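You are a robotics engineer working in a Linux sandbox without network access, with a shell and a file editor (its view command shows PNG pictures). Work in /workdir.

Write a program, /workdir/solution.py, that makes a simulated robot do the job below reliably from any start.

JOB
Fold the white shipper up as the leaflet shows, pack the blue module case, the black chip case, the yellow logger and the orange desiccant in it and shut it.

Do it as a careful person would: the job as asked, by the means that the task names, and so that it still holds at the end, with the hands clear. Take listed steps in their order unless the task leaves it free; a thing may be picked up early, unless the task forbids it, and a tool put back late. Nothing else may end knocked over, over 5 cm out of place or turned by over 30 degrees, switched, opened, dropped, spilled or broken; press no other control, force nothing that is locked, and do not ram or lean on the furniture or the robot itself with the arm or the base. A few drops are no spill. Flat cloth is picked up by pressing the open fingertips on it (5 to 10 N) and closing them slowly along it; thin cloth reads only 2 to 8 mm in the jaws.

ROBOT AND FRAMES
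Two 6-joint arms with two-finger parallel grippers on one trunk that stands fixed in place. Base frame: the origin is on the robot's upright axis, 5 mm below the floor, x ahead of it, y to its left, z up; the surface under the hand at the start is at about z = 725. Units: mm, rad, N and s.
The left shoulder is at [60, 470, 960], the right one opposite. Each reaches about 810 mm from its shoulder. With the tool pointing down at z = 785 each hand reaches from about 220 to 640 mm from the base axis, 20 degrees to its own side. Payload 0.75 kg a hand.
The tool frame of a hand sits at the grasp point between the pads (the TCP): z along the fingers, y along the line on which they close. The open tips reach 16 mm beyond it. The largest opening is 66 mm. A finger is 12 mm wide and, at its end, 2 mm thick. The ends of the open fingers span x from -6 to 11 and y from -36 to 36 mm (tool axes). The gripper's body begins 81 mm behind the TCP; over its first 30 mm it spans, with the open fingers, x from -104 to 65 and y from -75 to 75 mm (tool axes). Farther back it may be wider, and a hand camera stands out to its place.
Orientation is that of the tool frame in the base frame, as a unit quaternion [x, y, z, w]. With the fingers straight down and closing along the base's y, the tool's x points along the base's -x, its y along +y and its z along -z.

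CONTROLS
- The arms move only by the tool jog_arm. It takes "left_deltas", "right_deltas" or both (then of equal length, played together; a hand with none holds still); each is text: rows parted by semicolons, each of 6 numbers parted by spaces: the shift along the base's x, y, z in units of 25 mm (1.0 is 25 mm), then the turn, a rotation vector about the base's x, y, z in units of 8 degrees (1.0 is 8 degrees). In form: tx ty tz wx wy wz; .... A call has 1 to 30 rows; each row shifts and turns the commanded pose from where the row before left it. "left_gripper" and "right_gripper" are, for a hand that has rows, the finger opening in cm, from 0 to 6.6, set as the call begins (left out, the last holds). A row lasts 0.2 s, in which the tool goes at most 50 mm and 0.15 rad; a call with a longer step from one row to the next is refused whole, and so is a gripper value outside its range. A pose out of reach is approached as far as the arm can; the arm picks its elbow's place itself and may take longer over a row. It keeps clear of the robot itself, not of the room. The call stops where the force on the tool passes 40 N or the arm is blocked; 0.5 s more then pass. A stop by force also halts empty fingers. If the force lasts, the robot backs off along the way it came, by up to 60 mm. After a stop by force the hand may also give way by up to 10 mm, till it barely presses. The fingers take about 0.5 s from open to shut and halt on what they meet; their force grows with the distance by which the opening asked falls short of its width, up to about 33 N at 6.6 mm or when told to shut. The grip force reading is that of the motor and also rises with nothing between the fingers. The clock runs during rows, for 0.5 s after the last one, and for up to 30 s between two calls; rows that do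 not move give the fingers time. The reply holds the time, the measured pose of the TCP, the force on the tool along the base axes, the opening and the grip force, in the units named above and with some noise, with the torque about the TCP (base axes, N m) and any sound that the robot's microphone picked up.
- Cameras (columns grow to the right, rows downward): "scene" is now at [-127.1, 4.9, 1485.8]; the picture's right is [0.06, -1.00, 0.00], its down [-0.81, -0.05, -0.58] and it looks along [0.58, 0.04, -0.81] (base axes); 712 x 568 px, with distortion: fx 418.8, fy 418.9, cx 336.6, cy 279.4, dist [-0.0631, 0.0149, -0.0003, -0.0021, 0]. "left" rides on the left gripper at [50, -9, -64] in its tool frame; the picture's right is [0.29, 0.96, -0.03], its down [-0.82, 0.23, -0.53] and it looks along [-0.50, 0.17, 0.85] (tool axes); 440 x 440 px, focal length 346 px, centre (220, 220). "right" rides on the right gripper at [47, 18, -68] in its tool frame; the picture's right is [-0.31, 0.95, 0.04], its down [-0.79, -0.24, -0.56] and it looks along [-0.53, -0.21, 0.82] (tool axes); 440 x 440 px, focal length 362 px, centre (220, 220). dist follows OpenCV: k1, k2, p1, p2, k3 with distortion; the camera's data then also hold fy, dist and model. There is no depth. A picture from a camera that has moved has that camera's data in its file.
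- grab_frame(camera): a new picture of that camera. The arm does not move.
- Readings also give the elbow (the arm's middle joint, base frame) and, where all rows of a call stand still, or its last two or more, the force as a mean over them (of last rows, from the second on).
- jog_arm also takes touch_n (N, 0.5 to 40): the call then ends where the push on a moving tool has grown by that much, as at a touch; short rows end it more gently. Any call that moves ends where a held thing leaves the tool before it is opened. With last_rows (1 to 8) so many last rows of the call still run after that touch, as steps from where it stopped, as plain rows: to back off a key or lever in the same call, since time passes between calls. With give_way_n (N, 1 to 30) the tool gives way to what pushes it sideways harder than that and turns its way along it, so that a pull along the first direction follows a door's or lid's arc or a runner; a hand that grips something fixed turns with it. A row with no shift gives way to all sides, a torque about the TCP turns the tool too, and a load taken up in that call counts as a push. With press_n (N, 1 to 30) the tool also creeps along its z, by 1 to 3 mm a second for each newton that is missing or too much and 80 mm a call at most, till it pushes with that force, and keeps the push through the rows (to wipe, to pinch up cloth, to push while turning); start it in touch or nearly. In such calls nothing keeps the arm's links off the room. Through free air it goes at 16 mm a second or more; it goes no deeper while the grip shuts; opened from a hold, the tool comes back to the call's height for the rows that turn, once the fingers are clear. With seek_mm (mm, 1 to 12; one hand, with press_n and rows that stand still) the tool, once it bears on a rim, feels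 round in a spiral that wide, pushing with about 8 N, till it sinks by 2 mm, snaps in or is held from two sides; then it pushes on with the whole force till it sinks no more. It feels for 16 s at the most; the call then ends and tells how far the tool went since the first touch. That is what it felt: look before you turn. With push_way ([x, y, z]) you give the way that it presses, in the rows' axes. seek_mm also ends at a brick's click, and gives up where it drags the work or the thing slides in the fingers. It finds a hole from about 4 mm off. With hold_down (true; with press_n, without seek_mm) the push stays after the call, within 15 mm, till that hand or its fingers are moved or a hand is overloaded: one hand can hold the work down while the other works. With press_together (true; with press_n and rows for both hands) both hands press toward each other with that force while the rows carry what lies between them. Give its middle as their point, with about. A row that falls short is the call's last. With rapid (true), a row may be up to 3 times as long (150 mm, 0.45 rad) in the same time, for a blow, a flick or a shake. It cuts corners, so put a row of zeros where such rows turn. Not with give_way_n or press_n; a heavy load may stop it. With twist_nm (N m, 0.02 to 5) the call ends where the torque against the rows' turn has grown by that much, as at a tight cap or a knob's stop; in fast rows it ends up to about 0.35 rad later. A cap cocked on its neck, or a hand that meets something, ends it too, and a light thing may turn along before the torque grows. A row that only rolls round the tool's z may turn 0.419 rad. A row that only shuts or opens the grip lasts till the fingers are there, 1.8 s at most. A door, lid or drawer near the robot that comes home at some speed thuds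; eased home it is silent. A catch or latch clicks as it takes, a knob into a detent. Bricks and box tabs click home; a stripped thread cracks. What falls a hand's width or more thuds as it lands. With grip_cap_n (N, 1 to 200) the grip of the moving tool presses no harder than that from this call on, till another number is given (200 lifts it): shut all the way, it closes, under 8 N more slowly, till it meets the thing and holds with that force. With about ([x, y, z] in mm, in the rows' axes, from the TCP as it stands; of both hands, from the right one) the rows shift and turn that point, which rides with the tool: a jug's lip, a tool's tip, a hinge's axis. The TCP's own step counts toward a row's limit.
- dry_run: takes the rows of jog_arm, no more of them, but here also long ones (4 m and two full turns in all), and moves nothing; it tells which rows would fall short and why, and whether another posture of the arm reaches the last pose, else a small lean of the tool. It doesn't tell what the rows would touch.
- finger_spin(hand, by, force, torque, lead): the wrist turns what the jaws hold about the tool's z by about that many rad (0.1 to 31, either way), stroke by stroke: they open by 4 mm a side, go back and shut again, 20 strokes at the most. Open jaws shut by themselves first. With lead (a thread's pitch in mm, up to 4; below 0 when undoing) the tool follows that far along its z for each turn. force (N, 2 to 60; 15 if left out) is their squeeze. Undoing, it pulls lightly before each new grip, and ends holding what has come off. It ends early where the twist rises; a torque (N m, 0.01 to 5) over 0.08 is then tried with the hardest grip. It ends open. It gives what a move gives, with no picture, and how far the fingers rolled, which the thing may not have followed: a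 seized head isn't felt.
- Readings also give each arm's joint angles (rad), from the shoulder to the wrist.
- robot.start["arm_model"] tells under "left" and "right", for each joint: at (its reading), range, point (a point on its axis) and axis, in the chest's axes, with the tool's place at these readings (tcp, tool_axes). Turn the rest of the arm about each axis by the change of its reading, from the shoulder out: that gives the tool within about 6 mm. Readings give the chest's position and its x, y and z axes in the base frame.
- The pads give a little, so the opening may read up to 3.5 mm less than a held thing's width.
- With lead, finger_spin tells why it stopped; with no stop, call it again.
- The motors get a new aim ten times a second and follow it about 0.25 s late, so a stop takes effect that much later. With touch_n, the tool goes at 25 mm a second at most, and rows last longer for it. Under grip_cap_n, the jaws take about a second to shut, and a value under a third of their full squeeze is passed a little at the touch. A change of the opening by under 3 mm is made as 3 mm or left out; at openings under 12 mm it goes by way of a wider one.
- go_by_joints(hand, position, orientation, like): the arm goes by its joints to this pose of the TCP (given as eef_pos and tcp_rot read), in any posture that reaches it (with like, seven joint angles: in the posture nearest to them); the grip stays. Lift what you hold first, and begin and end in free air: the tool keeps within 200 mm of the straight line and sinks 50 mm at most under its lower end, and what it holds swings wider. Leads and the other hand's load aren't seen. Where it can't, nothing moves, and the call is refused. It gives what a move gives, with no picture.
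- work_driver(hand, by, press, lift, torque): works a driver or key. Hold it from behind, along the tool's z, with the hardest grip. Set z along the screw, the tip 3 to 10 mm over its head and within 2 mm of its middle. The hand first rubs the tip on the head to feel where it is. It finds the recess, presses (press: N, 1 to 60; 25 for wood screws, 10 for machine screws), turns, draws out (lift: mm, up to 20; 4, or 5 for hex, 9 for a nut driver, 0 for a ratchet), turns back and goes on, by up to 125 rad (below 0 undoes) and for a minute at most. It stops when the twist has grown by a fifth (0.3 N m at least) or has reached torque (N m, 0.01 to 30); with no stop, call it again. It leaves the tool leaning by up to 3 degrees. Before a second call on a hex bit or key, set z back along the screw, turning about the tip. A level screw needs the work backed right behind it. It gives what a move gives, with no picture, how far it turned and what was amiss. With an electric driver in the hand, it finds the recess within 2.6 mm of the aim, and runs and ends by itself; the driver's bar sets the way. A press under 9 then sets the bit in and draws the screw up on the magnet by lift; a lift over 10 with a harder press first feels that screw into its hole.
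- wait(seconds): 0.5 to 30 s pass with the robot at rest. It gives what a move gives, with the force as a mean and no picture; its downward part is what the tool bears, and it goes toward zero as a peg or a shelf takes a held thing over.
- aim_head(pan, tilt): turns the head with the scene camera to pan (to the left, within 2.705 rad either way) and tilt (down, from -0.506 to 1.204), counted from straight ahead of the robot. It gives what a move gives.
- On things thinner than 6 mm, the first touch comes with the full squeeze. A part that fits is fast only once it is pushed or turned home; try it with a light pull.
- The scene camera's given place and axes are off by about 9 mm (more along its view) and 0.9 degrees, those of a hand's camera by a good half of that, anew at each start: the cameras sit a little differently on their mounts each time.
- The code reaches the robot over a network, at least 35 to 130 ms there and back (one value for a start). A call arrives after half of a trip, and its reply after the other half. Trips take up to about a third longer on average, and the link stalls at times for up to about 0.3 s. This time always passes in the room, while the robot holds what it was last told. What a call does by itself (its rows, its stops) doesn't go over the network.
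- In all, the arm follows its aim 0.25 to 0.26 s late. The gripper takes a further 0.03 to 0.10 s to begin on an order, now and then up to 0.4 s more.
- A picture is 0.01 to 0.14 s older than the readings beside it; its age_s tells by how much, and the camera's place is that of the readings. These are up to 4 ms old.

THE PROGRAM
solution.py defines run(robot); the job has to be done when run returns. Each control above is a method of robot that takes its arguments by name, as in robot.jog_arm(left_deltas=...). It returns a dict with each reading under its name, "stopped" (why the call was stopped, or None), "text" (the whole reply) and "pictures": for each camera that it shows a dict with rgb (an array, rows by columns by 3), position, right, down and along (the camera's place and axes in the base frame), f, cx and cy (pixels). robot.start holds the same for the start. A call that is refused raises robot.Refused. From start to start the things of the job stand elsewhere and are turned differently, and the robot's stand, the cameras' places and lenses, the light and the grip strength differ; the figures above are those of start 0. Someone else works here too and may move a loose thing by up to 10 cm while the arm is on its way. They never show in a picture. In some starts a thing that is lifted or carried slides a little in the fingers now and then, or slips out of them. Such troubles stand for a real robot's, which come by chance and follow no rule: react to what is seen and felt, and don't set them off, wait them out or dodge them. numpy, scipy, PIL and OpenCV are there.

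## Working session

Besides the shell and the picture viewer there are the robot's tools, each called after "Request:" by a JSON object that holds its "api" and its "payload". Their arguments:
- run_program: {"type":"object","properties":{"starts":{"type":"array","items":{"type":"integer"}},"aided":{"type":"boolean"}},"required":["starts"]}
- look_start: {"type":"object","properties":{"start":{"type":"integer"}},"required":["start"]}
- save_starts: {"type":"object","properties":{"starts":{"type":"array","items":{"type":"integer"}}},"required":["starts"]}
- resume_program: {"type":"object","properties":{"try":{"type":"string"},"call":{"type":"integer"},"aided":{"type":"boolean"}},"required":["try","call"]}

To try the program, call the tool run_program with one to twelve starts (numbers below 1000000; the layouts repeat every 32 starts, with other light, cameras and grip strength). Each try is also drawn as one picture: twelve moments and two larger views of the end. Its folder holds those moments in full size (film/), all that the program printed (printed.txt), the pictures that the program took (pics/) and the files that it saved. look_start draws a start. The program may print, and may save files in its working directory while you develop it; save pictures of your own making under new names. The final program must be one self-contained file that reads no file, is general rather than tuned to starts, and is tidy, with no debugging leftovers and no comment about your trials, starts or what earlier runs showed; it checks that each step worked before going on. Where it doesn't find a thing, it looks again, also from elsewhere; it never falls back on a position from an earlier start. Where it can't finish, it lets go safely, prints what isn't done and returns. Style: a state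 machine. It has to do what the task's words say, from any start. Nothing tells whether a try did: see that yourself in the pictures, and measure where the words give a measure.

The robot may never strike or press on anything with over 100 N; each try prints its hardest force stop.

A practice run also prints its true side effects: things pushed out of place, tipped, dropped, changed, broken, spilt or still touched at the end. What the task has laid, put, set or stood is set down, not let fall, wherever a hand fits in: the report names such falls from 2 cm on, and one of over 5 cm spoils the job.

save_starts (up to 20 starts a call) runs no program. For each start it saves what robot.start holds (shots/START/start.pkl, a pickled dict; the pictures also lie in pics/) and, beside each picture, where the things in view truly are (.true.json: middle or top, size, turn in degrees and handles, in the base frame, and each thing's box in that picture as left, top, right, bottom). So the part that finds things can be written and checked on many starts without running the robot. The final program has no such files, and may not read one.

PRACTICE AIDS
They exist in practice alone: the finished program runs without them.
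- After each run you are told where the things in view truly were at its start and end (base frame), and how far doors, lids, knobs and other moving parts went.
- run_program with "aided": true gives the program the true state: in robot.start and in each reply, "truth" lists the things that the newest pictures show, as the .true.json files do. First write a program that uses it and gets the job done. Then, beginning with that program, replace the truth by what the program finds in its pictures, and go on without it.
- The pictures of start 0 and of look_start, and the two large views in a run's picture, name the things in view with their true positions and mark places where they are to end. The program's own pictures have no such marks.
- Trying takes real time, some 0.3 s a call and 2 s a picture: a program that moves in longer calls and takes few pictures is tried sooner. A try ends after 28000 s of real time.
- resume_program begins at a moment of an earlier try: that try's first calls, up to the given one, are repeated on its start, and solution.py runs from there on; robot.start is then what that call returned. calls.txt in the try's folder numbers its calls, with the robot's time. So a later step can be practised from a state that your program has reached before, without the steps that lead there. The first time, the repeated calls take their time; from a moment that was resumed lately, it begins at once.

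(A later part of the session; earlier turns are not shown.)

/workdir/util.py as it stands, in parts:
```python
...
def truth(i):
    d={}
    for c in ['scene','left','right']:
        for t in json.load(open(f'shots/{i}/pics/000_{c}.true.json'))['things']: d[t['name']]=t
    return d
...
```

View /workdir/v/a.png

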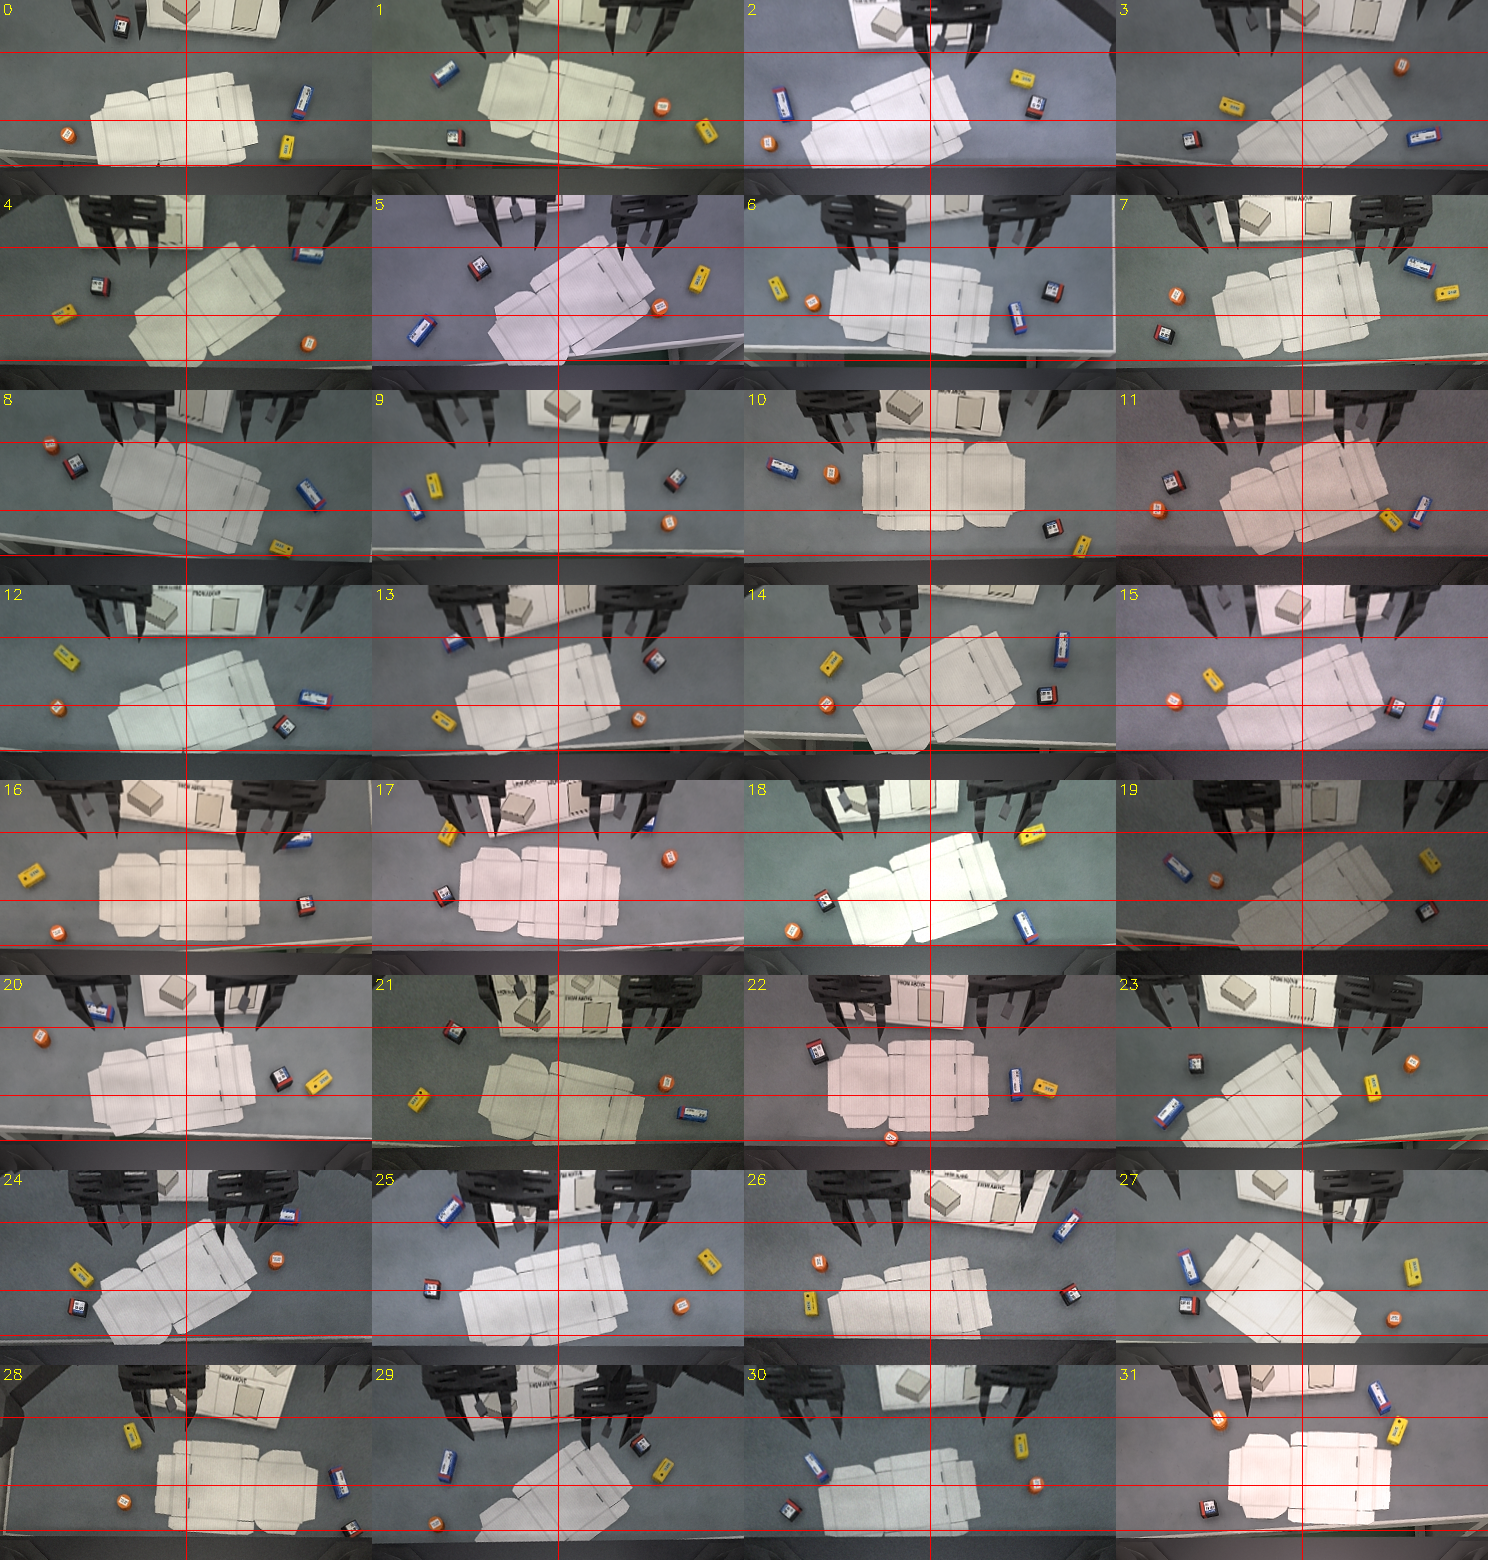

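```bash
cd /workdir && ls && cat kin.py && cat dev1.py
```

```text
__pycache__
c1.py
c2.py
c3.py
c4.py
c5.py
dev0.py
dev1.py
geo.py
kin.py
last.sh
mont.py
pics
runs
shots
solution.py
start0
util.py
v
vis0.py
import numpy as np
from scipy.spatial.transform import Rotation as Rot
SHOULDER={'left':np.array([60.,470,960]),'right':np.array([60.,-470,960])}
SIGN={'left':-1.,'right':1.}
L1,A1,L2,L3=305.85,0.1959,300.,199.7
LO=np.array([-3.054,-1.815,0.035,-3.054,-1.832,-3.054]);HI=np.array([3.054,1.2217,3.106,3.054,2.199,3.054])
def rx(a): c,s=np.cos(a),np.sin(a); return np.array([[1,0,0],[0,c,-s],[0,s,c]])
def ry(a): c,s=np.cos(a),np.sin(a); return np.array([[c,0,s],[0,1,0],[-s,0,c]])
def rz(a): c,s=np.cos(a),np.sin(a); return np.array([[c,-s,0],[s,c,0],[0,0,1]])
def unit(v): v=np.asarray(v,float); return v/np.linalg.norm(v)
def pose(R,p):
    T=np.eye(4);T[:3,:3]=R;T[:3,3]=p;return T
def inv(T): return pose(T[:3,:3].T,-T[:3,:3].T@T[:3,3])
def app(T,p): return np.asarray(p,float)@T[:3,:3].T+T[:3,3]
def rv(w): return Rot.from_rotvec(w).as_matrix()
def vr(R): return Rot.from_matrix(R).as_rotvec()
def fk(h,q):
    s=SIGN[h];R0=rz(s*q[0])
    w=SHOULDER[h]+R0@(ry(q[1]+A1)[:,2]*L1+ry(q[1]+q[2])[:,2]*L2)
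    R=R0@ry(q[1]+q[2])@rz(s*q[3])@ry(q[4])@rz(s*q[5])
    return pose(R,w+L3*R[:,2])
def ik(h,T,near=None):
    s=SIGN[h];d=T[:3,3]-L3*T[:3,2]-SHOULDER[h]
    D=np.linalg.norm(d)
    c=(D*D-L1*L1-L2*L2)/(2*L1*L2)
    if c>1: return None
    b=np.arccos(c);a0=np.arctan2(d[1],d[0])
    q1=np.arctan2(np.hypot(d[0],d[1]),d[2])-np.arctan2(L2*np.sin(b),L1+L2*c)-A1
    q2=b+A1
    M=(rz(a0)@ry(q1+q2)).T@T[:3,:3]
    sols=[]
    for f in (1,-1):
        sols.append(np.array([s*a0,q1,q2,s*np.arctan2(f*M[1,2],f*M[0,2]),f*np.arccos(np.clip(M[2,2],-1,1)),s*np.arctan2(f*M[2,1],-f*M[2,0])]))
    if near is None: return sols[0]
    return min(sols,key=lambda q:np.abs(q-near).sum())
def ok(h,T,m=0.03):
    q=ik(h,T); return q is not None and (q>LO+m).all() and (q<HI-m).all()
def frame(z,x):
    z=unit(z);x=unit(np.asarray(x,float)-z*np.dot(x,z));return np.c_[x,np.cross(z,x),z]
def qof(r,h): return np.delete(np.array(r[h+'_joint angles'],float),2)
def Tof(r,h): return pose(Rot.from_quat(r[h+'_tcp_rot']).as_matrix(),r[h+'_eef_pos'])
def camT(p): return pose(Rot.from_matrix(np.c_[p['right'],p['down'],p['along']]).as_matrix(),p['position'])
def interp(A,B,t): return pose(rv(t*vr(B[:3,:3]@A[:3,:3].T))@A[:3,:3],A[:3,3]*(1-t)+t*B[:3,3])
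D=np.radians
def chain(h,q):
    """joint points and axes, tool pose"""
    s=SIGN[h];R0=rz(s*q[0]);S=SHOULDER[h]
    e=S+R0@ry(q[1]+A1)[:,2]*L1;R2=R0@ry(q[1]+q[2]);w=e+R2[:,2]*L2;R3=R2@rz(s*q[3]);R=R3@ry(q[4])@rz(s*q[5])
    return np.array([S,S,e,w,w,w]),np.array([[0,0,s],R0[:,1],R0[:,1],s*R2[:,2],R3[:,1],s*R[:,2]]),pose(R,w+L3*R[:,2])
def grav(h,q):
    P,A,T=chain(h,q);S,e,w=P[1],P[2],P[3]
    ms=[(1,.79,S+.7*(e-S)),(2,.32,e+.35*(w-e)),(3,.41,e+.84*(w-e)),(4,.115,app(T,[0,0,-153])),(5,.115,app(T,[0,0,-110])),(5,.42,app(T,[-34,0,-105])),(5,.17,app(T,[0,0,-50]))]
    return np.array([sum(m*9.81e-3*np.cross(c-P[j],[0,0,-1])@A[j] for k,m,c in ms if k>=j) for j in range(6)])
from kin import *
import pickle,os,cv2
np.set_printoptions(precision=1,suppress=True,linewidth=170)
TIP=pose(np.eye(3),[0,0,16.])
SAG=np.array([0,2.5,3,0,20,0])*1e-3
PLAY=np.array([3.5,16,4,4,4,4])*1e-3
KP=np.array([100.,265,227,30,70,10.4])
OFF7={'left':D([-2.62,-0.31,-0.28,6.76,1.01,0.04]),'right':D([-0.06,-0.08,0.1,0.21,-0.91,-3.04])}
def sh(T,d): return pose(T[:3,:3],T[:3,3]+np.asarray(d,float))
def line(A,B,step=30,turn=.11):
    n=int(np.ceil(max(1,np.linalg.norm(B[:3,3]-A[:3,3])/step,np.linalg.norm(vr(B[:3,:3]@A[:3,:3].T))/turn)))
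    return [interp(A,B,(i+1)/n) for i in range(n)]
def poly(A,Ts,step=30,turn=.11):
    out=[]
    for T in Ts: out+=line(A,T,step,turn);A=T
    return out
LOG=open('out.txt' if 'runs' in os.getcwd() else '/dev/stdout','w')
def say(*a): print(*a,file=LOG,flush=True)
class Hand:
    def __init__(s,h,r):
        s.h=h;s.off=OFF7[h].copy();s.cmd=Tof(r,h);s.dir=np.zeros(6);s.bias=np.zeros(6);s.read(r);s.aim=s.tip;s.push=np.zeros(3);s.next=None
    def read(s,r):
        s.q=qof(r,s.h);s.tip=fk(s.h,s.q+s.off)@TIP;s.F=np.array(r[s.h+'_ft_force']);s.w=r[s.h+'_gripper_width'];s.M=np.array(r[s.h+'_moment'])
    def joints(s,T,near=None):
        q=ik(s.h,T@inv(TIP),near)
        if q is None or (q-s.off<LO).any() or (q-s.off>HI).any(): raise ValueError(f'unreachable {s.h} {T[:3,3]} {q}')
        return q-s.off
    def rows(s,path,fresh):
        Q=[s.q if fresh else s.joints(s.aim,s.q)]
        for T in path: Q.append(s.joints(T,Q[-1]))
        Q=np.array(Q);out=[];s.qc=[]
        for k in range(len(Q)):
            k0=max(k-1,0)
            for j in range(6):
                d=Q[k0+1:k0+4,j]-Q[k0,j];m=np.nonzero(np.abs(d)>.002)[0]
                if len(m): s.dir[j]=np.sign(d[m[0]])
            P,A,T=chain(s.h,Q[k]);F=s.push if s.next is None else s.push+(s.next-s.push)*k/(len(Q)-1)
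            qc=Q[k]-SAG*grav(s.h,Q[k])+PLAY*s.dir-s.bias+np.cross(A,(T@TIP)[:3,3]-P)@F*1e-3/KP;T=fk(s.h,qc);s.qc.append(qc)
            out.append(' '.join('%.5f'%v for v in np.r_[(T[:3,3]-s.cmd[:3,3])/25,np.degrees(vr(T[:3,:3]@s.cmd[:3,:3].T))/8]));s.cmd=T
        s.aim=path[-1];s.qd=Q[-1];s.push=F;s.next=None
        return out
class Rig:
    def __init__(s,robot,state=None):
        s.robot=robot;s.r=robot.start;s.H={h:Hand(h,s.r) for h in SIGN};s.log=[];s.n=0;s.tr={};s.B=np.eye(4)
        if state: s.H,s.tr,s.B=pickle.load(open('/workdir/runs/'+state+'.pkl','rb'))
        else: s.see(robot.start)
        s.L,s.R=s.H['left'],s.H['right']
    def mark(s,name):
        pickle.dump((s.H,s.tr,s.B),open(name+'.pkl','wb'));say('MARK',name,'clock',s.r['clock'])
    def took(s,r):
        s.r=r
        for H in s.H.values(): H.read(r)
        x=[l for l in r['text'].split('\n') if not l.startswith(('left_','right_','chest','head','clock')) and 'joints allow' not in l and not l.startswith('stop')]
        if r['stopped']:
            for H in s.H.values(): H.cmd=Tof(r,H.h)
        if x or r['stopped']: say('  !!',r['stopped'],x)
    def jump(s,h,T):
        H=s.H[h];q=H.joints(T);C=fk(h,q)
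        s.took(s.robot.go_by_joints(hand=h,position=list(C[:3,3]),orientation=list(Rot.from_matrix(C[:3,:3]).as_quat()),like=list(np.insert(q,2,0))))
        H.cmd=C;H.aim=T;s.log.append(dict(kind='jump',h=h,qc=[q],q=H.q,r=s.r))
    def play(s,fresh=False,tag=None,**to):
        for h in SIGN:
            if h+'_push' in to: s.H[h].next=s.B[:3,:3]@np.array(to.pop(h+'_push'),float)
        kw={k:to.pop(k) for k in list(to) if k not in SIGN}
        n=max(map(len,to.values()))
        R={h:s.H[h].rows(P+[P[-1]]*(n-len(P)),fresh) for h,P in to.items()}
        for i in range(0,n+1,30):
            s.took(s.robot.jog_arm(**{h+'_deltas':'; '.join(R[h][i:i+30]) for h in R},**kw))
            for h in R: s.log.append(dict(kind='move',h=h,qc=s.H[h].qc[i:i+30],q=s.H[h].q,tag=tag,F=s.H[h].F,M=s.H[h].M,dir=s.H[h].dir.copy(),qd=s.H[h].qd))
        if tag:
            for h in R: H=s.H[h];say(tag,h[0],'aim',app(inv(s.B),H.aim[:3,3]),'err',s.B[:3,:3].T@(H.tip[:3,3]-H.aim[:3,3]),'F',(s.B[:3,:3].T@H.F).round(),'w',H.w)
    def go(s,step=25,**to):
        for h in SIGN:
            if h in to: to[h]=poly(s.H[h].tip if to.get('fresh') else s.H[h].aim,to[h] if isinstance(to[h],list) else [to[h]],step)
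        s.play(**to)
    def see(s,g):
        now={t['name'].replace('white shipper','').strip():t for t in g['truth']};s.tr.update(now)
        if '' in now:
            t=now[''];yaw=D(t['yaw'])
            s.Bt=pose(rz(yaw),np.array(t['centre'])-[0,0,1.5])
            if s.B[2,3]==0: s.B=s.Bt
        return now
    def pic(s,c,tag=''):
        g=s.robot.grab_frame(camera=c);now=s.see(g);s.n+=1;p=g['pictures'][c];a=p['rgb'][...,::-1]
        if c=='scene':
            from vis0 import proj
            u=proj(p,camT(p),app(s.B,[0,30,30])).astype(int);a=a[max(0,u[1]-130):u[1]+110,max(0,u[0]-140):u[0]+140]
        else: a=a[::-1,::-1]
        cv2.imwrite(f'p{s.n:02d}{c[0]}_{tag}.png',a)
        ab=lambda n:''.join(w[0] for w in n.split())
        say('   pic',s.n,c[0],tag,*([now['']['centre'],now['']['yaw'],now['']['tilt']] if '' in now else []),' '.join(f"{ab(n)}={t['now']:.1f}" for n,t in sorted(now.items()) if abs(t.get('now',0))>.5))
        return p
    def save(s): pickle.dump(s.log,open('log.pkl','wb'))
def lean(toward,by,x):
    """tool orientation: wrist displaced toward azimuth 'toward' by angle 'by'; tool x at azimuth x before leaning"""
    a=D(toward);return rv(D(by)*np.array([-np.sin(a),np.cos(a),0]))@frame([0,0,-1],[np.cos(D(x)),np.sin(D(x)),0])
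```

```bash
cd /workdir && cat vis0.py && cat c2.py && cat geo.py && cat last.sh && cat solution.py && cat util.py
```

```text
from kin import *
import cv2
from scipy.ndimage import map_coordinates
from scipy.optimize import least_squares
def proj(p,T,X):
    """T: camera pose"""
    c=app(inv(T),X);z=np.maximum(c[...,2],1.);x,y=c[...,0]/z,c[...,1]/z
    if 'dist' in p:
        k1,k2,p1,p2,k3=p['dist'];r2=np.minimum(x*x+y*y,4);k=1+k1*r2+k2*r2*r2+k3*r2**3
        x,y=x*k+2*p1*x*y+p2*(r2+2*x*x),y*k+p1*(r2+2*y*y)+2*p2*x*y
    return np.stack([x*p['f']+p['cx'],y*p.get('fy',p['f'])+p['cy']],-1)
def rect(p,T,xr,yr,s):
    X,Y=np.meshgrid(np.arange(xr[0],xr[1],1/s),np.arange(yr[1],yr[0],-1/s))
    u=proj(p,T,np.stack([X,Y,0*X],-1)).astype(np.float32)
    return cv2.remap(p['rgb'],u[...,0],u[...,1],cv2.INTER_CUBIC)
def grid(a,xr,yr,s,st=10):
    a=a.copy();b=a.copy()
    for x in range(int(np.ceil(xr[0]/st)*st),xr[1],st):
        u=int((x-xr[0])*s);cv2.line(b,(u,0),(u,a.shape[0]),(255,0,0) if x%50 else (0,0,255),1)
        if x%50==0: cv2.putText(a,str(x),(u+2,12),0,.45,(0,255,255),1)
    for y in range(int(np.ceil(yr[0]/st)*st),yr[1],st):
        v=int((yr[1]-y)*s);cv2.line(b,(0,v),(a.shape[1],v),(255,0,0) if y%50 else (0,0,255),1)
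        if y%50==0: cv2.putText(a,str(y),(2,v-2),0,.45,(0,255,255),1)
    return cv2.addWeighted(a,.8,b,.2,0)
HALF=np.array([(0,-190.5),(39,-190.5),(40,-193.5),(72,-193.5),(73,-190.5),(96.5,-190.5),(99.5,-142.5),(104.5,-142),(140,-142),(148,-125),(150.3,-83),(150.3,83),(148,121),(139,138.5),(105,138.5),(108,144),(122,157),(133,175),(138,188),(138,276),(97,293),(97,298.5),(92,298.5),(81,339),(0,339)])
def outline(half=HALF,ds=5,ref=HALF):
    P=[];N=[]
    for sx in (1,-1):
        for a,b,a0,b0 in zip(half[:-1],half[1:],ref[:-1],ref[1:]):
            L=np.linalg.norm(b0-a0)
            if L<10: continue
            n=int(L/ds);t=unit(b-a)
            for u in (np.arange(n)+.5)/n:
                P.append(np.r_[(a+u*(b-a))*[sx,1],0]);N.append([t[1]*sx,-t[0],0])
    return np.array(P),np.array(N)
def gray(p):
    if 'g' not in p: p['g']=cv2.GaussianBlur(p['rgb'].astype(np.float32).min(2),(0,0),.7)
    return p['g']
def samp(g,u): return map_coordinates(g,[u[...,1],u[...,0]],order=1,mode='nearest')
def imnorm(p,T,P,N):
    u=proj(p,T,P);t=proj(p,T,P+np.cross([0,0,1],N))-u;n=np.c_[t[:,1],-t[:,0]];n/=np.linalg.norm(n,axis=1)[:,None]+1e-9
    n*=np.sign(((proj(p,T,P+N)-u)*n).sum(1))[:,None];return u,n
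def inside(p,u,mask=None,m=3):
    H,W=p['rgb'].shape[:2];k=(u[...,0]>m)&(u[...,0]<W-1-m)&(u[...,1]>m)&(u[...,1]<H-1-m)
    if mask is not None: k&=~mask[u[...,1].clip(0,H-1).astype(int),u[...,0].clip(0,W-1).astype(int)]
    return k
def match(p,u,n,reach,mask=None):
    s=np.arange(-reach-1,reach+1.01,.25);pts=u[:,None]+s[None,:,None]*n[:,None]
    v=samp(gray(p),pts);d=(v[:,:-8]-v[:,8:])*inside(p,pts[:,4:-4],mask);s=s[4:-4]
    k=(d*(1-.3*(s/reach)**2*(reach>4))).argmax(1);i=np.arange(len(u));st=d[i,k]
    return u+s[k][:,None]*n,(st>14)&(k>0)&(k<len(s)-1)
def dT(x): return pose(rv(x[3:6]),x[:3])
def coarse(p,T,P,N,mask):
    g=cv2.GaussianBlur(gray(p),(0,0),2.5);gy,gx=np.gradient(g);best=(-1,None)
    for a in np.arange(-.13,.131,.01):
      for b in np.arange(-.13,.131,.01):
        for c in (-.06,-.03,0,.03,.06):
            T2=T@dT(np.array([0,0,0,a,b,c]));u,n=imnorm(p,T2,P[::3],N[::3]);k=inside(p,u,mask);ui=u[k].round().astype(int)
            sc=np.clip(-(gx[ui[:,1],ui[:,0]]*n[k,0]+gy[ui[:,1],ui[:,0]]*n[k,1]),-3,10).sum()
            if sc>best[0]: best=(sc,T2)
    return best[1]
def fitcam(p,T0,P,N,mask,T=None,sig=(15,.06),reaches=(10,6,3,2)):
    x=np.zeros(6)
    if T is not None: E=inv(T0)@T;x=np.r_[E[:3,3],vr(E[:3,:3])]
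    for reach in reaches:
        u,n=imnorm(p,T0@dT(x),P,N);m,k=match(p,u,n,reach,mask);k&=app(inv(T0@dT(x)),P)[:,2]>20
        f=lambda x:np.r_[((proj(p,T0@dT(x),P[k])-m[k])*n[k]).sum(1),x[:3]/sig[0],x[3:]/sig[1]]
        r=least_squares(f,x,loss='cauchy',f_scale=max(.7,reach/4),x_scale=[1,1,1,.003,.003,.003]);x=r.x
    return T0@dT(x),x,k,m,n,np.median(np.abs(r.fun[:-6]))
from vis0 import *; import pickle,sys
np.set_printoptions(precision=2,suppress=True,linewidth=150)
B,Ps=pickle.load(open(sys.argv[1]+'/fit.pkl','rb'))
P,N=outline()
for h in SIGN:
    V=[l for l in Ps if l['cam']==h]
    for l in V:
        Tr=Tof(l['r'],h);l['C']=inv(Tr)@camT(l['pic'])
    C=pose(Rot.from_matrix([l['C'][:3,:3] for l in V]).mean().as_matrix(),np.mean([l['C'][:3,3] for l in V],0))
    print(h,'C',C[:3,3],np.std([l['C'][:3,3] for l in V],0))
    for l in V:
        l['q']=ik(h,camT(l['pic'])@inv(C),qof(l['r'],h));l['g']=grav(h,l['q'])
    print('q vs read',np.abs([l['q']-qof(l['r'],h) for l in V]).max(0)*1e3)
    for name,use in (('off',[1,1,0,0,1]),('off+grav',[1,1,1,0,1]),('all',[1,1,1,1,1])):
        sig=np.r_[[.05]*6,[3]*3,[.006]*3,[0,.003,.003,.02,.02,.02],[0,0,0,.01,.01,.01],[.4]*3,[0,0,.002]]*np.repeat(use,6)
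        def cam(x,l):
            x=x*sig;return dT(x[24:30])@inv(B)@fk(h,l['q']+x[:6]+x[12:18]*l['g']+x[18:24]*np.tanh(l['g']/.03))@C@dT(x[6:12])
        def f0(x):
            r=[]
            for l in V: E=inv(l['T'])@cam(x,l);r+=[E[:3,3]/2,vr(E[:3,:3])/.006]
            return np.r_[np.concatenate(r),x]
        x=least_squares(f0,np.zeros(30),loss='soft_l1').x
        for reach in (8,4,2):
            M=[]
            for l in V:
                u,n=imnorm(l['pic'],cam(x,l),P,N);m,k=match(l['pic'],u,n,reach,l['mask']);M.append((m[k],n[k],P[k]))
            f=lambda x:np.r_[np.concatenate([((proj(l['pic'],cam(x,l),Q)-m)*n).sum(1) for l,(m,n,Q) in zip(V,M)]),x*2]
            r=least_squares(f,x,loss='soft_l1');x=r.x
        X=x*sig
        print(name,'n',len(r.fun),'med',np.median(np.abs(r.fun)).round(3),'off',np.degrees(X[:6]),'cam',X[6:9],np.degrees(X[9:12]),'\n   comp',np.degrees(X[12:18]),'back',np.degrees(X[18:24]),X[24:27])
    for l in V:
        T,x1,k,m,n,e=fitcam(l['pic'],cam(x,l),P,N,l['mask'],sig=(2,.01),reaches=(4,2));l['T']=T
        tip=lambda Tc:app(Tc@inv(C@dT(X[6:12])),[0,0,16])
        print('  ',l['q'],l['g'][3:],'res',x1[:3],np.degrees(x1[3:]),'tip err',tip(B@T)-app(fk(h,l['q']),[0,0,16]))
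pickle.dump((B,Ps),open(sys.argv[1]+'/fit2.pkl','wb'))
from dev1 import lean,TIP,sh,line,poly
from kin import *
from scipy.spatial import ConvexHull
import itertools
def box(x,y,z): return np.array(list(itertools.product(x,y,z)),float)
class Cx:
    def __init__(s,V,ds=8):
        s.V=V=np.asarray(V,float);H=ConvexHull(V);s.E=np.unique(H.equations.round(4),axis=0);P=[V]
        for a,b in {tuple(sorted(e)) for t in H.simplices for e in itertools.combinations(t,2)}:
            n=int(np.linalg.norm(V[a]-V[b])/ds)
            if n: P.append(np.linspace(V[a],V[b],n+2)[1:-1])
        s.P=np.vstack(P);s.c=V.mean(0);s.r=np.linalg.norm(V-s.c,axis=1).max()
def dist(a,Ta,b,Tb,cap=40):
    if np.linalg.norm(app(Ta,a.c)-app(Tb,b.c))-a.r-b.r>cap: return cap
    M=inv(Tb)@Ta
    return min(cap,(app(M,a.P)@b.E[:,:3].T+b.E[:,3]).max(1).min(),(app(inv(M),b.P)@a.E[:,:3].T+a.E[:,3]).max(1).min())
FV=np.vstack([box([-5,5],[0,2],[0]),box([-26,17],[4,23],[-51]),box([-32,23],[5,25],[-66]),box([-25,16],[6,26],[-90])])
FING=[Cx(FV,5),Cx(FV*[1,-1,1],5)]
BODY=dict(rail=Cx(box([-38,16],[-75,75],[-115,-88]),15),cam=Cx(box([15,65],[-28,28],[-110,-78]),15),motor=Cx(box([-42,25],[-25,25],[-236,-100]),20),d405=Cx(box([-106,-40],[-25,25],[-165,-110]),15))
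FORE=Cx(box([-25,25],[-35,35],[0,300]),30)
def parts(h,T,w):
    out={'f+':(FING[0],T@pose(np.eye(3),[0,w/2,0])),'f-':(FING[1],T@pose(np.eye(3),[0,-w/2,0]))}
    out.update({k:(v,T) for k,v in BODY.items()})
    q=ik(h,T@inv(TIP))
    if q is not None:
        P,A,_=chain(h,q);out['fore']=(FORE,pose(frame(P[3]-P[2],np.cross(A[4],P[3]-P[2])),P[2]))
    return out,q
def reach(h,T):
    """margin, in mm-like units"""
    q=ik(h,T@inv(TIP));Dd=np.linalg.norm(app(T,[0,0,-215.7])-SHOULDER[h])
    if q is None: return 590-Dd
    return min(590-Dd,200*(HI-q-[0,.03,0,.15,.1,.15]).min(),200*(q-LO-[0,0,0,.15,0,.15]).min(),100*(q[4]-.3))
def plate(pts): return Cx([[x,y,z] for x,y in pts for z in (0,3)],10)
def sym(p): return p+[(-x,y) for x,y in p[::-1]]
PAN={'base':(None,None,None,plate(sym([(101.5,-86.6),(101.5,86.5)]))),
 'fw':('base',[0,-86.6],[-1,0],plate(sym([(103,-135.6),(103,-86.6)]))),'wt':('fw',[0,-135.6],[-1,0],plate(sym([(99,-142.5),(99,-135.6)]))),
 'iw':('wt',[0,-142.5],[-1,0],plate(sym([(96,-190.2),(99,-142.5)]))),'bw':('base',[0,86.5],[1,0],plate(sym([(101,86.5),(101,135.7)]))),
 'l':('bw',[0,135.7],[1,0],plate(sym([(97,135.7),(97,298.5)]))),'lf':('l',[0,298.5],[1,0],plate(sym([(92,298.5),(80.7,338.9)])))}
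for s,n in ((1,'r'),(-1,'l')):
    m=lambda p:plate([(s*x,y) for x,y in p])
    PAN[n+'s']=('base',[s*101.5,0],[0,-s],m([(101.5,-83.2),(150.4,-83.2),(150.4,83.2),(101.5,83.2)]))
    PAN[n+'fe']=(n+'s',[0,-83.2],[-1,0],m([(104.7,-83.2),(104.7,-143.7),(138.7,-143.7),(148.5,-124),(148.5,-83.2)]))
    PAN[n+'be']=(n+'s',[0,83.2],[1,0],m([(104.7,83.2),(104.7,138.7),(138.5,138.7),(148.5,119),(148.5,83.2)]))
    PAN[n+'lw']=('l',[s*97,0],[0,-s],m([(97,141),(108,144),(120,155),(138,186),(138,275.4),(97,291.8)]))
def panels(ang):
    T={'base':np.eye(4)}
    for n,(par,p,a,_) in PAN.items():
        if par: R=rv(D(ang.get(n,0))*np.r_[a,0.]);p=np.r_[p,1.5];T[n]=T[par]@pose(R,p-R@p)
    return T
PLAT=Cx(box([-100,200],[-600,600],[795,835]),25);LEAF=Cx([[625,y,720] for y in(-350,350)]+[[820,y,z] for y in (-350,350) for z in (720,990)],40)
def clear(h,T,w,B,ang=None,other=None,skip=()):
    P,q=parts(h,T,w);out={'reach':reach(h,T)};I=np.eye(4)
    out['plat']=min(dist(c,t,PLAT,I) for c,t in P.values());out['leaf']=min(dist(c,t,LEAF,I) for c,t in P.values())
    out['table']=min(app(t,c.V)[:,2].min()-B[2,3] for k,(c,t) in P.items() if k[0:2] not in('f+','f-'))
    if ang is not None:
        for n,Tn in panels(ang).items():
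            for k,(c,t) in P.items():
                if (k,n) not in skip and not(k in('f+','f-') and n in skip): out[k+':'+n]=dist(c,t,PAN[n][3],B@Tn)
    if other is not None:
        O,_=parts(*other)
        for k,(c,t) in P.items():
            for k2,(c2,t2) in O.items(): out[k+'|'+k2]=dist(c,t,c2,t2)
    return out
def worst(ds,n=4):
    m={}
    for d in ds:
        for k,v in d.items(): m[k]=min(v,m.get(k,99))
    return ' '.join(f'{k}={v:.0f}' for k,v in sorted(m.items(),key=lambda x:x[1])[:n])
#!/bin/bash
# last.sh [cols size] : show out.txt of the newest run and montage its p*.png
d=$(ls -d /workdir/runs/*/ | tail -1); cd $d; echo $d; cat out.txt; ls p[0-9]*.png >/dev/null 2>&1 && /workdir/mont.py a ${1:-4} ${2:-330} p[0-9]*.png
grep MARK out.txt | while read a n c t; do echo "$n -> call $(grep " $t s" calls.txt | tail -1)"; done
import sys; sys.path.insert(0,'/workdir')
from dev1 import *
def run(robot):
    g=Rig(robot,'013_start7/t');g.B=B=pose(rz(D(12.8)),[454,-50.3,715.5])
    def fin(x,z,tilt=48):
        R=ry(D(-tilt))@lean(-90,0,-90)
        return B@pose(R,np.array([x,-45,z])-33*R[:,1])
    arc=lambda a,r:fin(-101.5-r*np.cos(D(a)),1.5+r*np.sin(D(a)))
    g.go(right=[fin(-157,40),fin(-157,8)],right_push=[0,0,0],tag='down')
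    g.go(right=fin(-151,1.6),step=2,tag='down')
    g.go(right=fin(-138,2.2),step=3,tag='in');g.pic('right')
    g.mark('u')
    a0=0
    for a in (25,55,85,110,135,155):
        g.play(right=[arc(x,38) for x in np.linspace(a0,a,8)[1:]],tag='up');g.pic('right')
        a0=max(a-55,3);g.play(right=[arc(x,38) for x in np.linspace(a,a0,8)[1:]]+[arc(a0,38+15*(a<60))],tag='back');g.pic('right')
        g.play(right=[arc(a0,38)]*2)
    robot.wait(seconds=10);g.pic('right')
    robot.wait(seconds=30);g.pic('right');g.pic('scene');g.mark('v')
    g.save()
import json,pickle,numpy as np
def truth(i):
    d={}
    for c in ['scene','left','right']:
        for t in json.load(open(f'shots/{i}/pics/000_{c}.true.json'))['things']: d[t['name']]=t
    return d
def start(i): return pickle.load(open(f'shots/{i}/start.pkl','rb'))
```

View /workdir/start0/pics/000_scene.png

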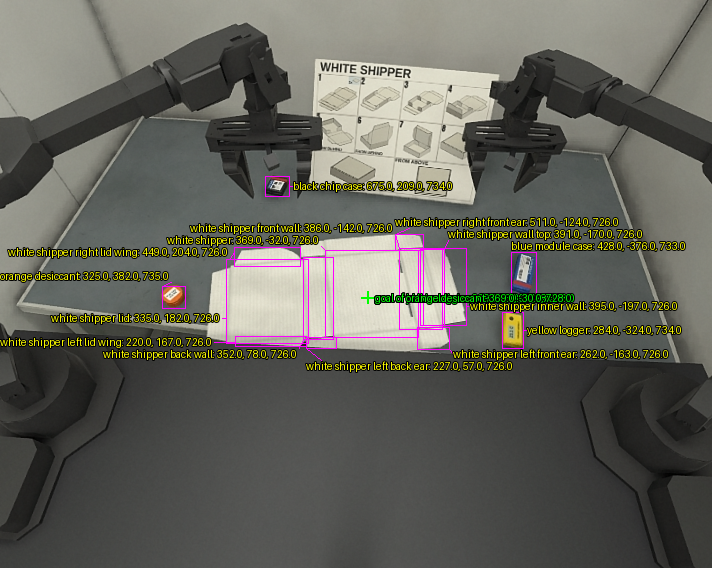

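```bash
cd /workdir && ls v runs runs/003* runs/004* | head -120; python3 -c "
from util import *
t=truth(0)
for k,v in t.items(): print({a:b for a,b in v.items() if a!='box'})
"
```

```text
runs:
003_start0
004_start0
005_start7
006_start7
007_start7
008_start7
009_start7
010_start7
011_start7
012_start7
013_start7
014_start7
015_start7

runs/003_start0:
calls.txt
film
film.png
pics
printed.txt
solution.py

runs/004_start0:
calls.txt
film
film.png
pics
printed.txt
solution.py

v:
a.png
b.png
m0.png
m1.png
m2.png
m3.png
z0.png
{'name': 'white shipper', 'centre': [369.0, -32.0, 726.0], 'size': [203.0, 173.0, 3.0], 'yaw': 9.0, 'tilt': 0, 'foot_top_z': [725.0, 728.0]}
{'name': 'blue module case', 'centre': [428.0, -376.0, 733.0], 'size': [100.0, 38.0, 18.0], 'yaw': 161.0, 'tilt': 0, 'foot_top_z': [725.0, 742.0]}
{'name': 'white shipper inside', 'top': [369.0, -30.0, 728.0], 'size': [176.0, 136.0], 'yaw': 9.0}
{'name': 'black chip case', 'centre': [675.0, 209.0, 734.0], 'size': [54.0, 45.0, 18.0], 'yaw': -13.0, 'tilt': 0, 'foot_top_z': [725.0, 743.0]}
{'name': 'yellow logger', 'centre': [284.0, -324.0, 734.0], 'size': [72.0, 38.0, 19.0], 'yaw': -10.0, 'tilt': 0, 'foot_top_z': [725.0, 744.0]}
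{'name': 'orange desiccant', 'centre': [325.0, 382.0, 735.0], 'size': [44.0, 44.0, 21.0], 'yaw': 145.0, 'tilt': 0, 'foot_top_z': [725.0, 745.0]}
{'name': 'white shipper inner wall', 'centre': [395.0, -197.0, 726.0], 'handles': [[397.0, -213.0, 726.0]], 'moves': 'turns', 'axis': [-0.99, -0.16, 0.0], 'pivot': [391.0, -173.0, 726.0], 'now': -0.0, 'shut_open': [90.0, 0.0]}
{'name': 'white shipper wall top', 'centre': [391.0, -170.0, 726.0], 'moves': 'turns', 'axis': [-0.99, -0.16, 0.0], 'pivot': [390.0, -166.0, 726.0], 'now': -0.0, 'shut_open': [90.0, 0.0]}
{'name': 'white shipper front wall', 'centre': [386.0, -142.0, 726.0], 'moves': 'turns', 'axis': [-0.99, -0.16, 0.0], 'pivot': [382.0, -118.0, 726.0], 'now': -0.0, 'shut_open': [90.0, 0.0]}
{'name': 'white shipper right front ear', 'centre': [511.0, -124.0, 726.0], 'handles': [[510.0, -147.0, 726.0]], 'moves': 'turns', 'axis': [-0.99, -0.16, 0.0], 'pivot': [507.0, -95.0, 726.0], 'now': -0.0, 'shut_open': [90.0, 0.0]}
{'name': 'white shipper left front ear', 'centre': [262.0, -163.0, 726.0], 'handles': [[275.0, -184.0, 726.0]], 'moves': 'turns', 'axis': [-0.99, -0.16, 0.0], 'pivot': [257.0, -134.0, 726.0], 'now': -0.0, 'shut_open': [90.0, 0.0]}
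{'name': 'white shipper back wall', 'centre': [352.0, 78.0, 726.0], 'moves': 'turns', 'axis': [0.99, 0.16, 0.0], 'pivot': [355.0, 53.0, 726.0], 'now': -0.0, 'shut_open': [90.0, 0.0]}
{'name': 'white shipper lid', 'centre': [335.0, 182.0, 726.0], 'moves': 'turns', 'axis': [0.99, 0.16, 0.0], 'pivot': [348.0, 102.0, 726.0], 'now': -0.0, 'shut_open': [90.0, 0.0]}
{'name': 'white shipper left lid wing', 'centre': [220.0, 167.0, 726.0], 'handles': [[204.0, 176.0, 726.0]], 'moves': 'turns', 'axis': [-0.16, 0.99, 0.0], 'pivot': [239.0, 167.0, 726.0], 'now': 0.0, 'shut_open': [90.0, 0.0]}
{'name': 'white shipper left back ear', 'centre': [227.0, 57.0, 726.0], 'handles': [[234.0, 80.0, 726.0]], 'moves': 'turns', 'axis': [0.99, 0.16, 0.0], 'pivot': [231.0, 30.0, 726.0], 'now': 0.0, 'shut_open': [90.0, 0.0]}
{'name': 'white shipper right lid wing', 'centre': [449.0, 204.0, 726.0], 'handles': [[461.0, 217.0, 726.0]], 'moves': 'turns', 'axis': [0.16, -0.99, 0.0], 'pivot': [431.0, 198.0, 726.0], 'now': 0.0, 'shut_open': [90.0, 0.0]}
```

```bash
cd /workdir && ls runs/003_start0/pics runs/004_start0/pics; python3 - <<'E'
import cv2,numpy as np
ims=[]
for i in range(32):
    a=cv2.imread(f'shots/{i}/pics/000_scene.png'); ims.append(a.shape)
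print(set(ims))
E
cat runs/004_start0/solution.py | head -50; cat mont.py
```

```text
runs/003_start0/pics:
000_left.json
000_left.png
000_right.json
000_right.png
000_scene.json
000_scene.png
023_right.json
023_right.png

runs/004_start0/pics:
000_left.json
000_left.png
000_right.json
000_right.png
000_scene.json
000_scene.png
002_right.json
002_right.png
003_scene.json
003_scene.png
007_right.json
007_right.png
008_scene.json
008_scene.png
009_left.json
009_left.png
011_right.json
011_right.png
012_scene.json
012_scene.png
{(568, 712, 3)}
import numpy as np, time, os, pickle
def rows(d,w,n):
    return '; '.join([' '.join('%.4f'%v for v in list(np.array(d)/25/n)+list(np.array(w)/8/n))]*n)
def run(robot):
    r=robot.jog_arm(right_deltas=rows([150,100,-60],[0,-35,0],11),left_deltas=rows([0,100,0],[0,0,90],11))
    r=robot.grab_frame(camera='right'); print(r.keys(), r['text'][:300])
    robot.grab_frame(camera='scene')
    print(robot.dry_run(right_deltas=rows([400,0,-200],[0,0,0],2)))
    print(robot.dry_run(right_deltas=rows([0,0,0],[0,0,0],1)))
    r=robot.jog_arm(right_deltas=rows([50,70,-10],[0,-10,0],10),left_deltas=rows([0,-150,50],[-80,0,0],10),left_gripper=0)
    robot.grab_frame(camera='right');robot.grab_frame(camera='scene');robot.grab_frame(camera='left')
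    r=robot.jog_arm(right_deltas=rows([0,-100,0],[0,0,0],11),left_deltas=rows([-150,-100,50],[0,-85,0],11),left_gripper=0)
    robot.grab_frame(camera='right');robot.grab_frame(camera='scene')
#!/usr/bin/env python3
"""mont.py out cols size files... : montage (file may be name:x0,y0,x1,y1)"""
import sys,cv2,numpy as np,os
out,cols,size=sys.argv[1],int(sys.argv[2]),int(sys.argv[3])
ims=[]
for f in sys.argv[4:]:
    crop=None
    if ':' in f: f,c=f.split(':'); crop=list(map(int,c.split(',')))
    a=cv2.imread(f)
    if crop: a=a[crop[1]:crop[3],crop[0]:crop[2]]
    s=size/a.shape[1]; a=cv2.resize(a,None,fx=s,fy=s,interpolation=cv2.INTER_CUBIC if s>1 else cv2.INTER_AREA)
    cv2.putText(a,os.path.basename(f)[:-4],(3,14),0,.5,(0,0,255),1,cv2.LINE_AA); ims.append(a)
rows=[]
for i in range(0,len(ims),cols):
    r=ims[i:i+cols]; H=max(a.shape[0] for a in r); R=np.zeros((H,cols*size,3),np.uint8)
    for j,a in enumerate(r): R[:a.shape[0],j*size:j*size+a.shape[1]]=a[:,:size]
    rows.append(R)
cv2.imwrite('/workdir/v/'+out+'.png',np.vstack(rows))
```

```bash
cd /workdir && python3 - <<'E'
import cv2,numpy as np
a=cv2.imread('runs/004_start0/pics/007_right.png')[::-1,::-1];b=cv2.imread('runs/004_start0/pics/011_right.png')[::-1,::-1]
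cv2.imwrite('v/a.png',cv2.resize(np.hstack([a,b]),None,fx=1.6,fy=1.6,interpolation=cv2.INTER_CUBIC))
E
```

```text
(no output)
```

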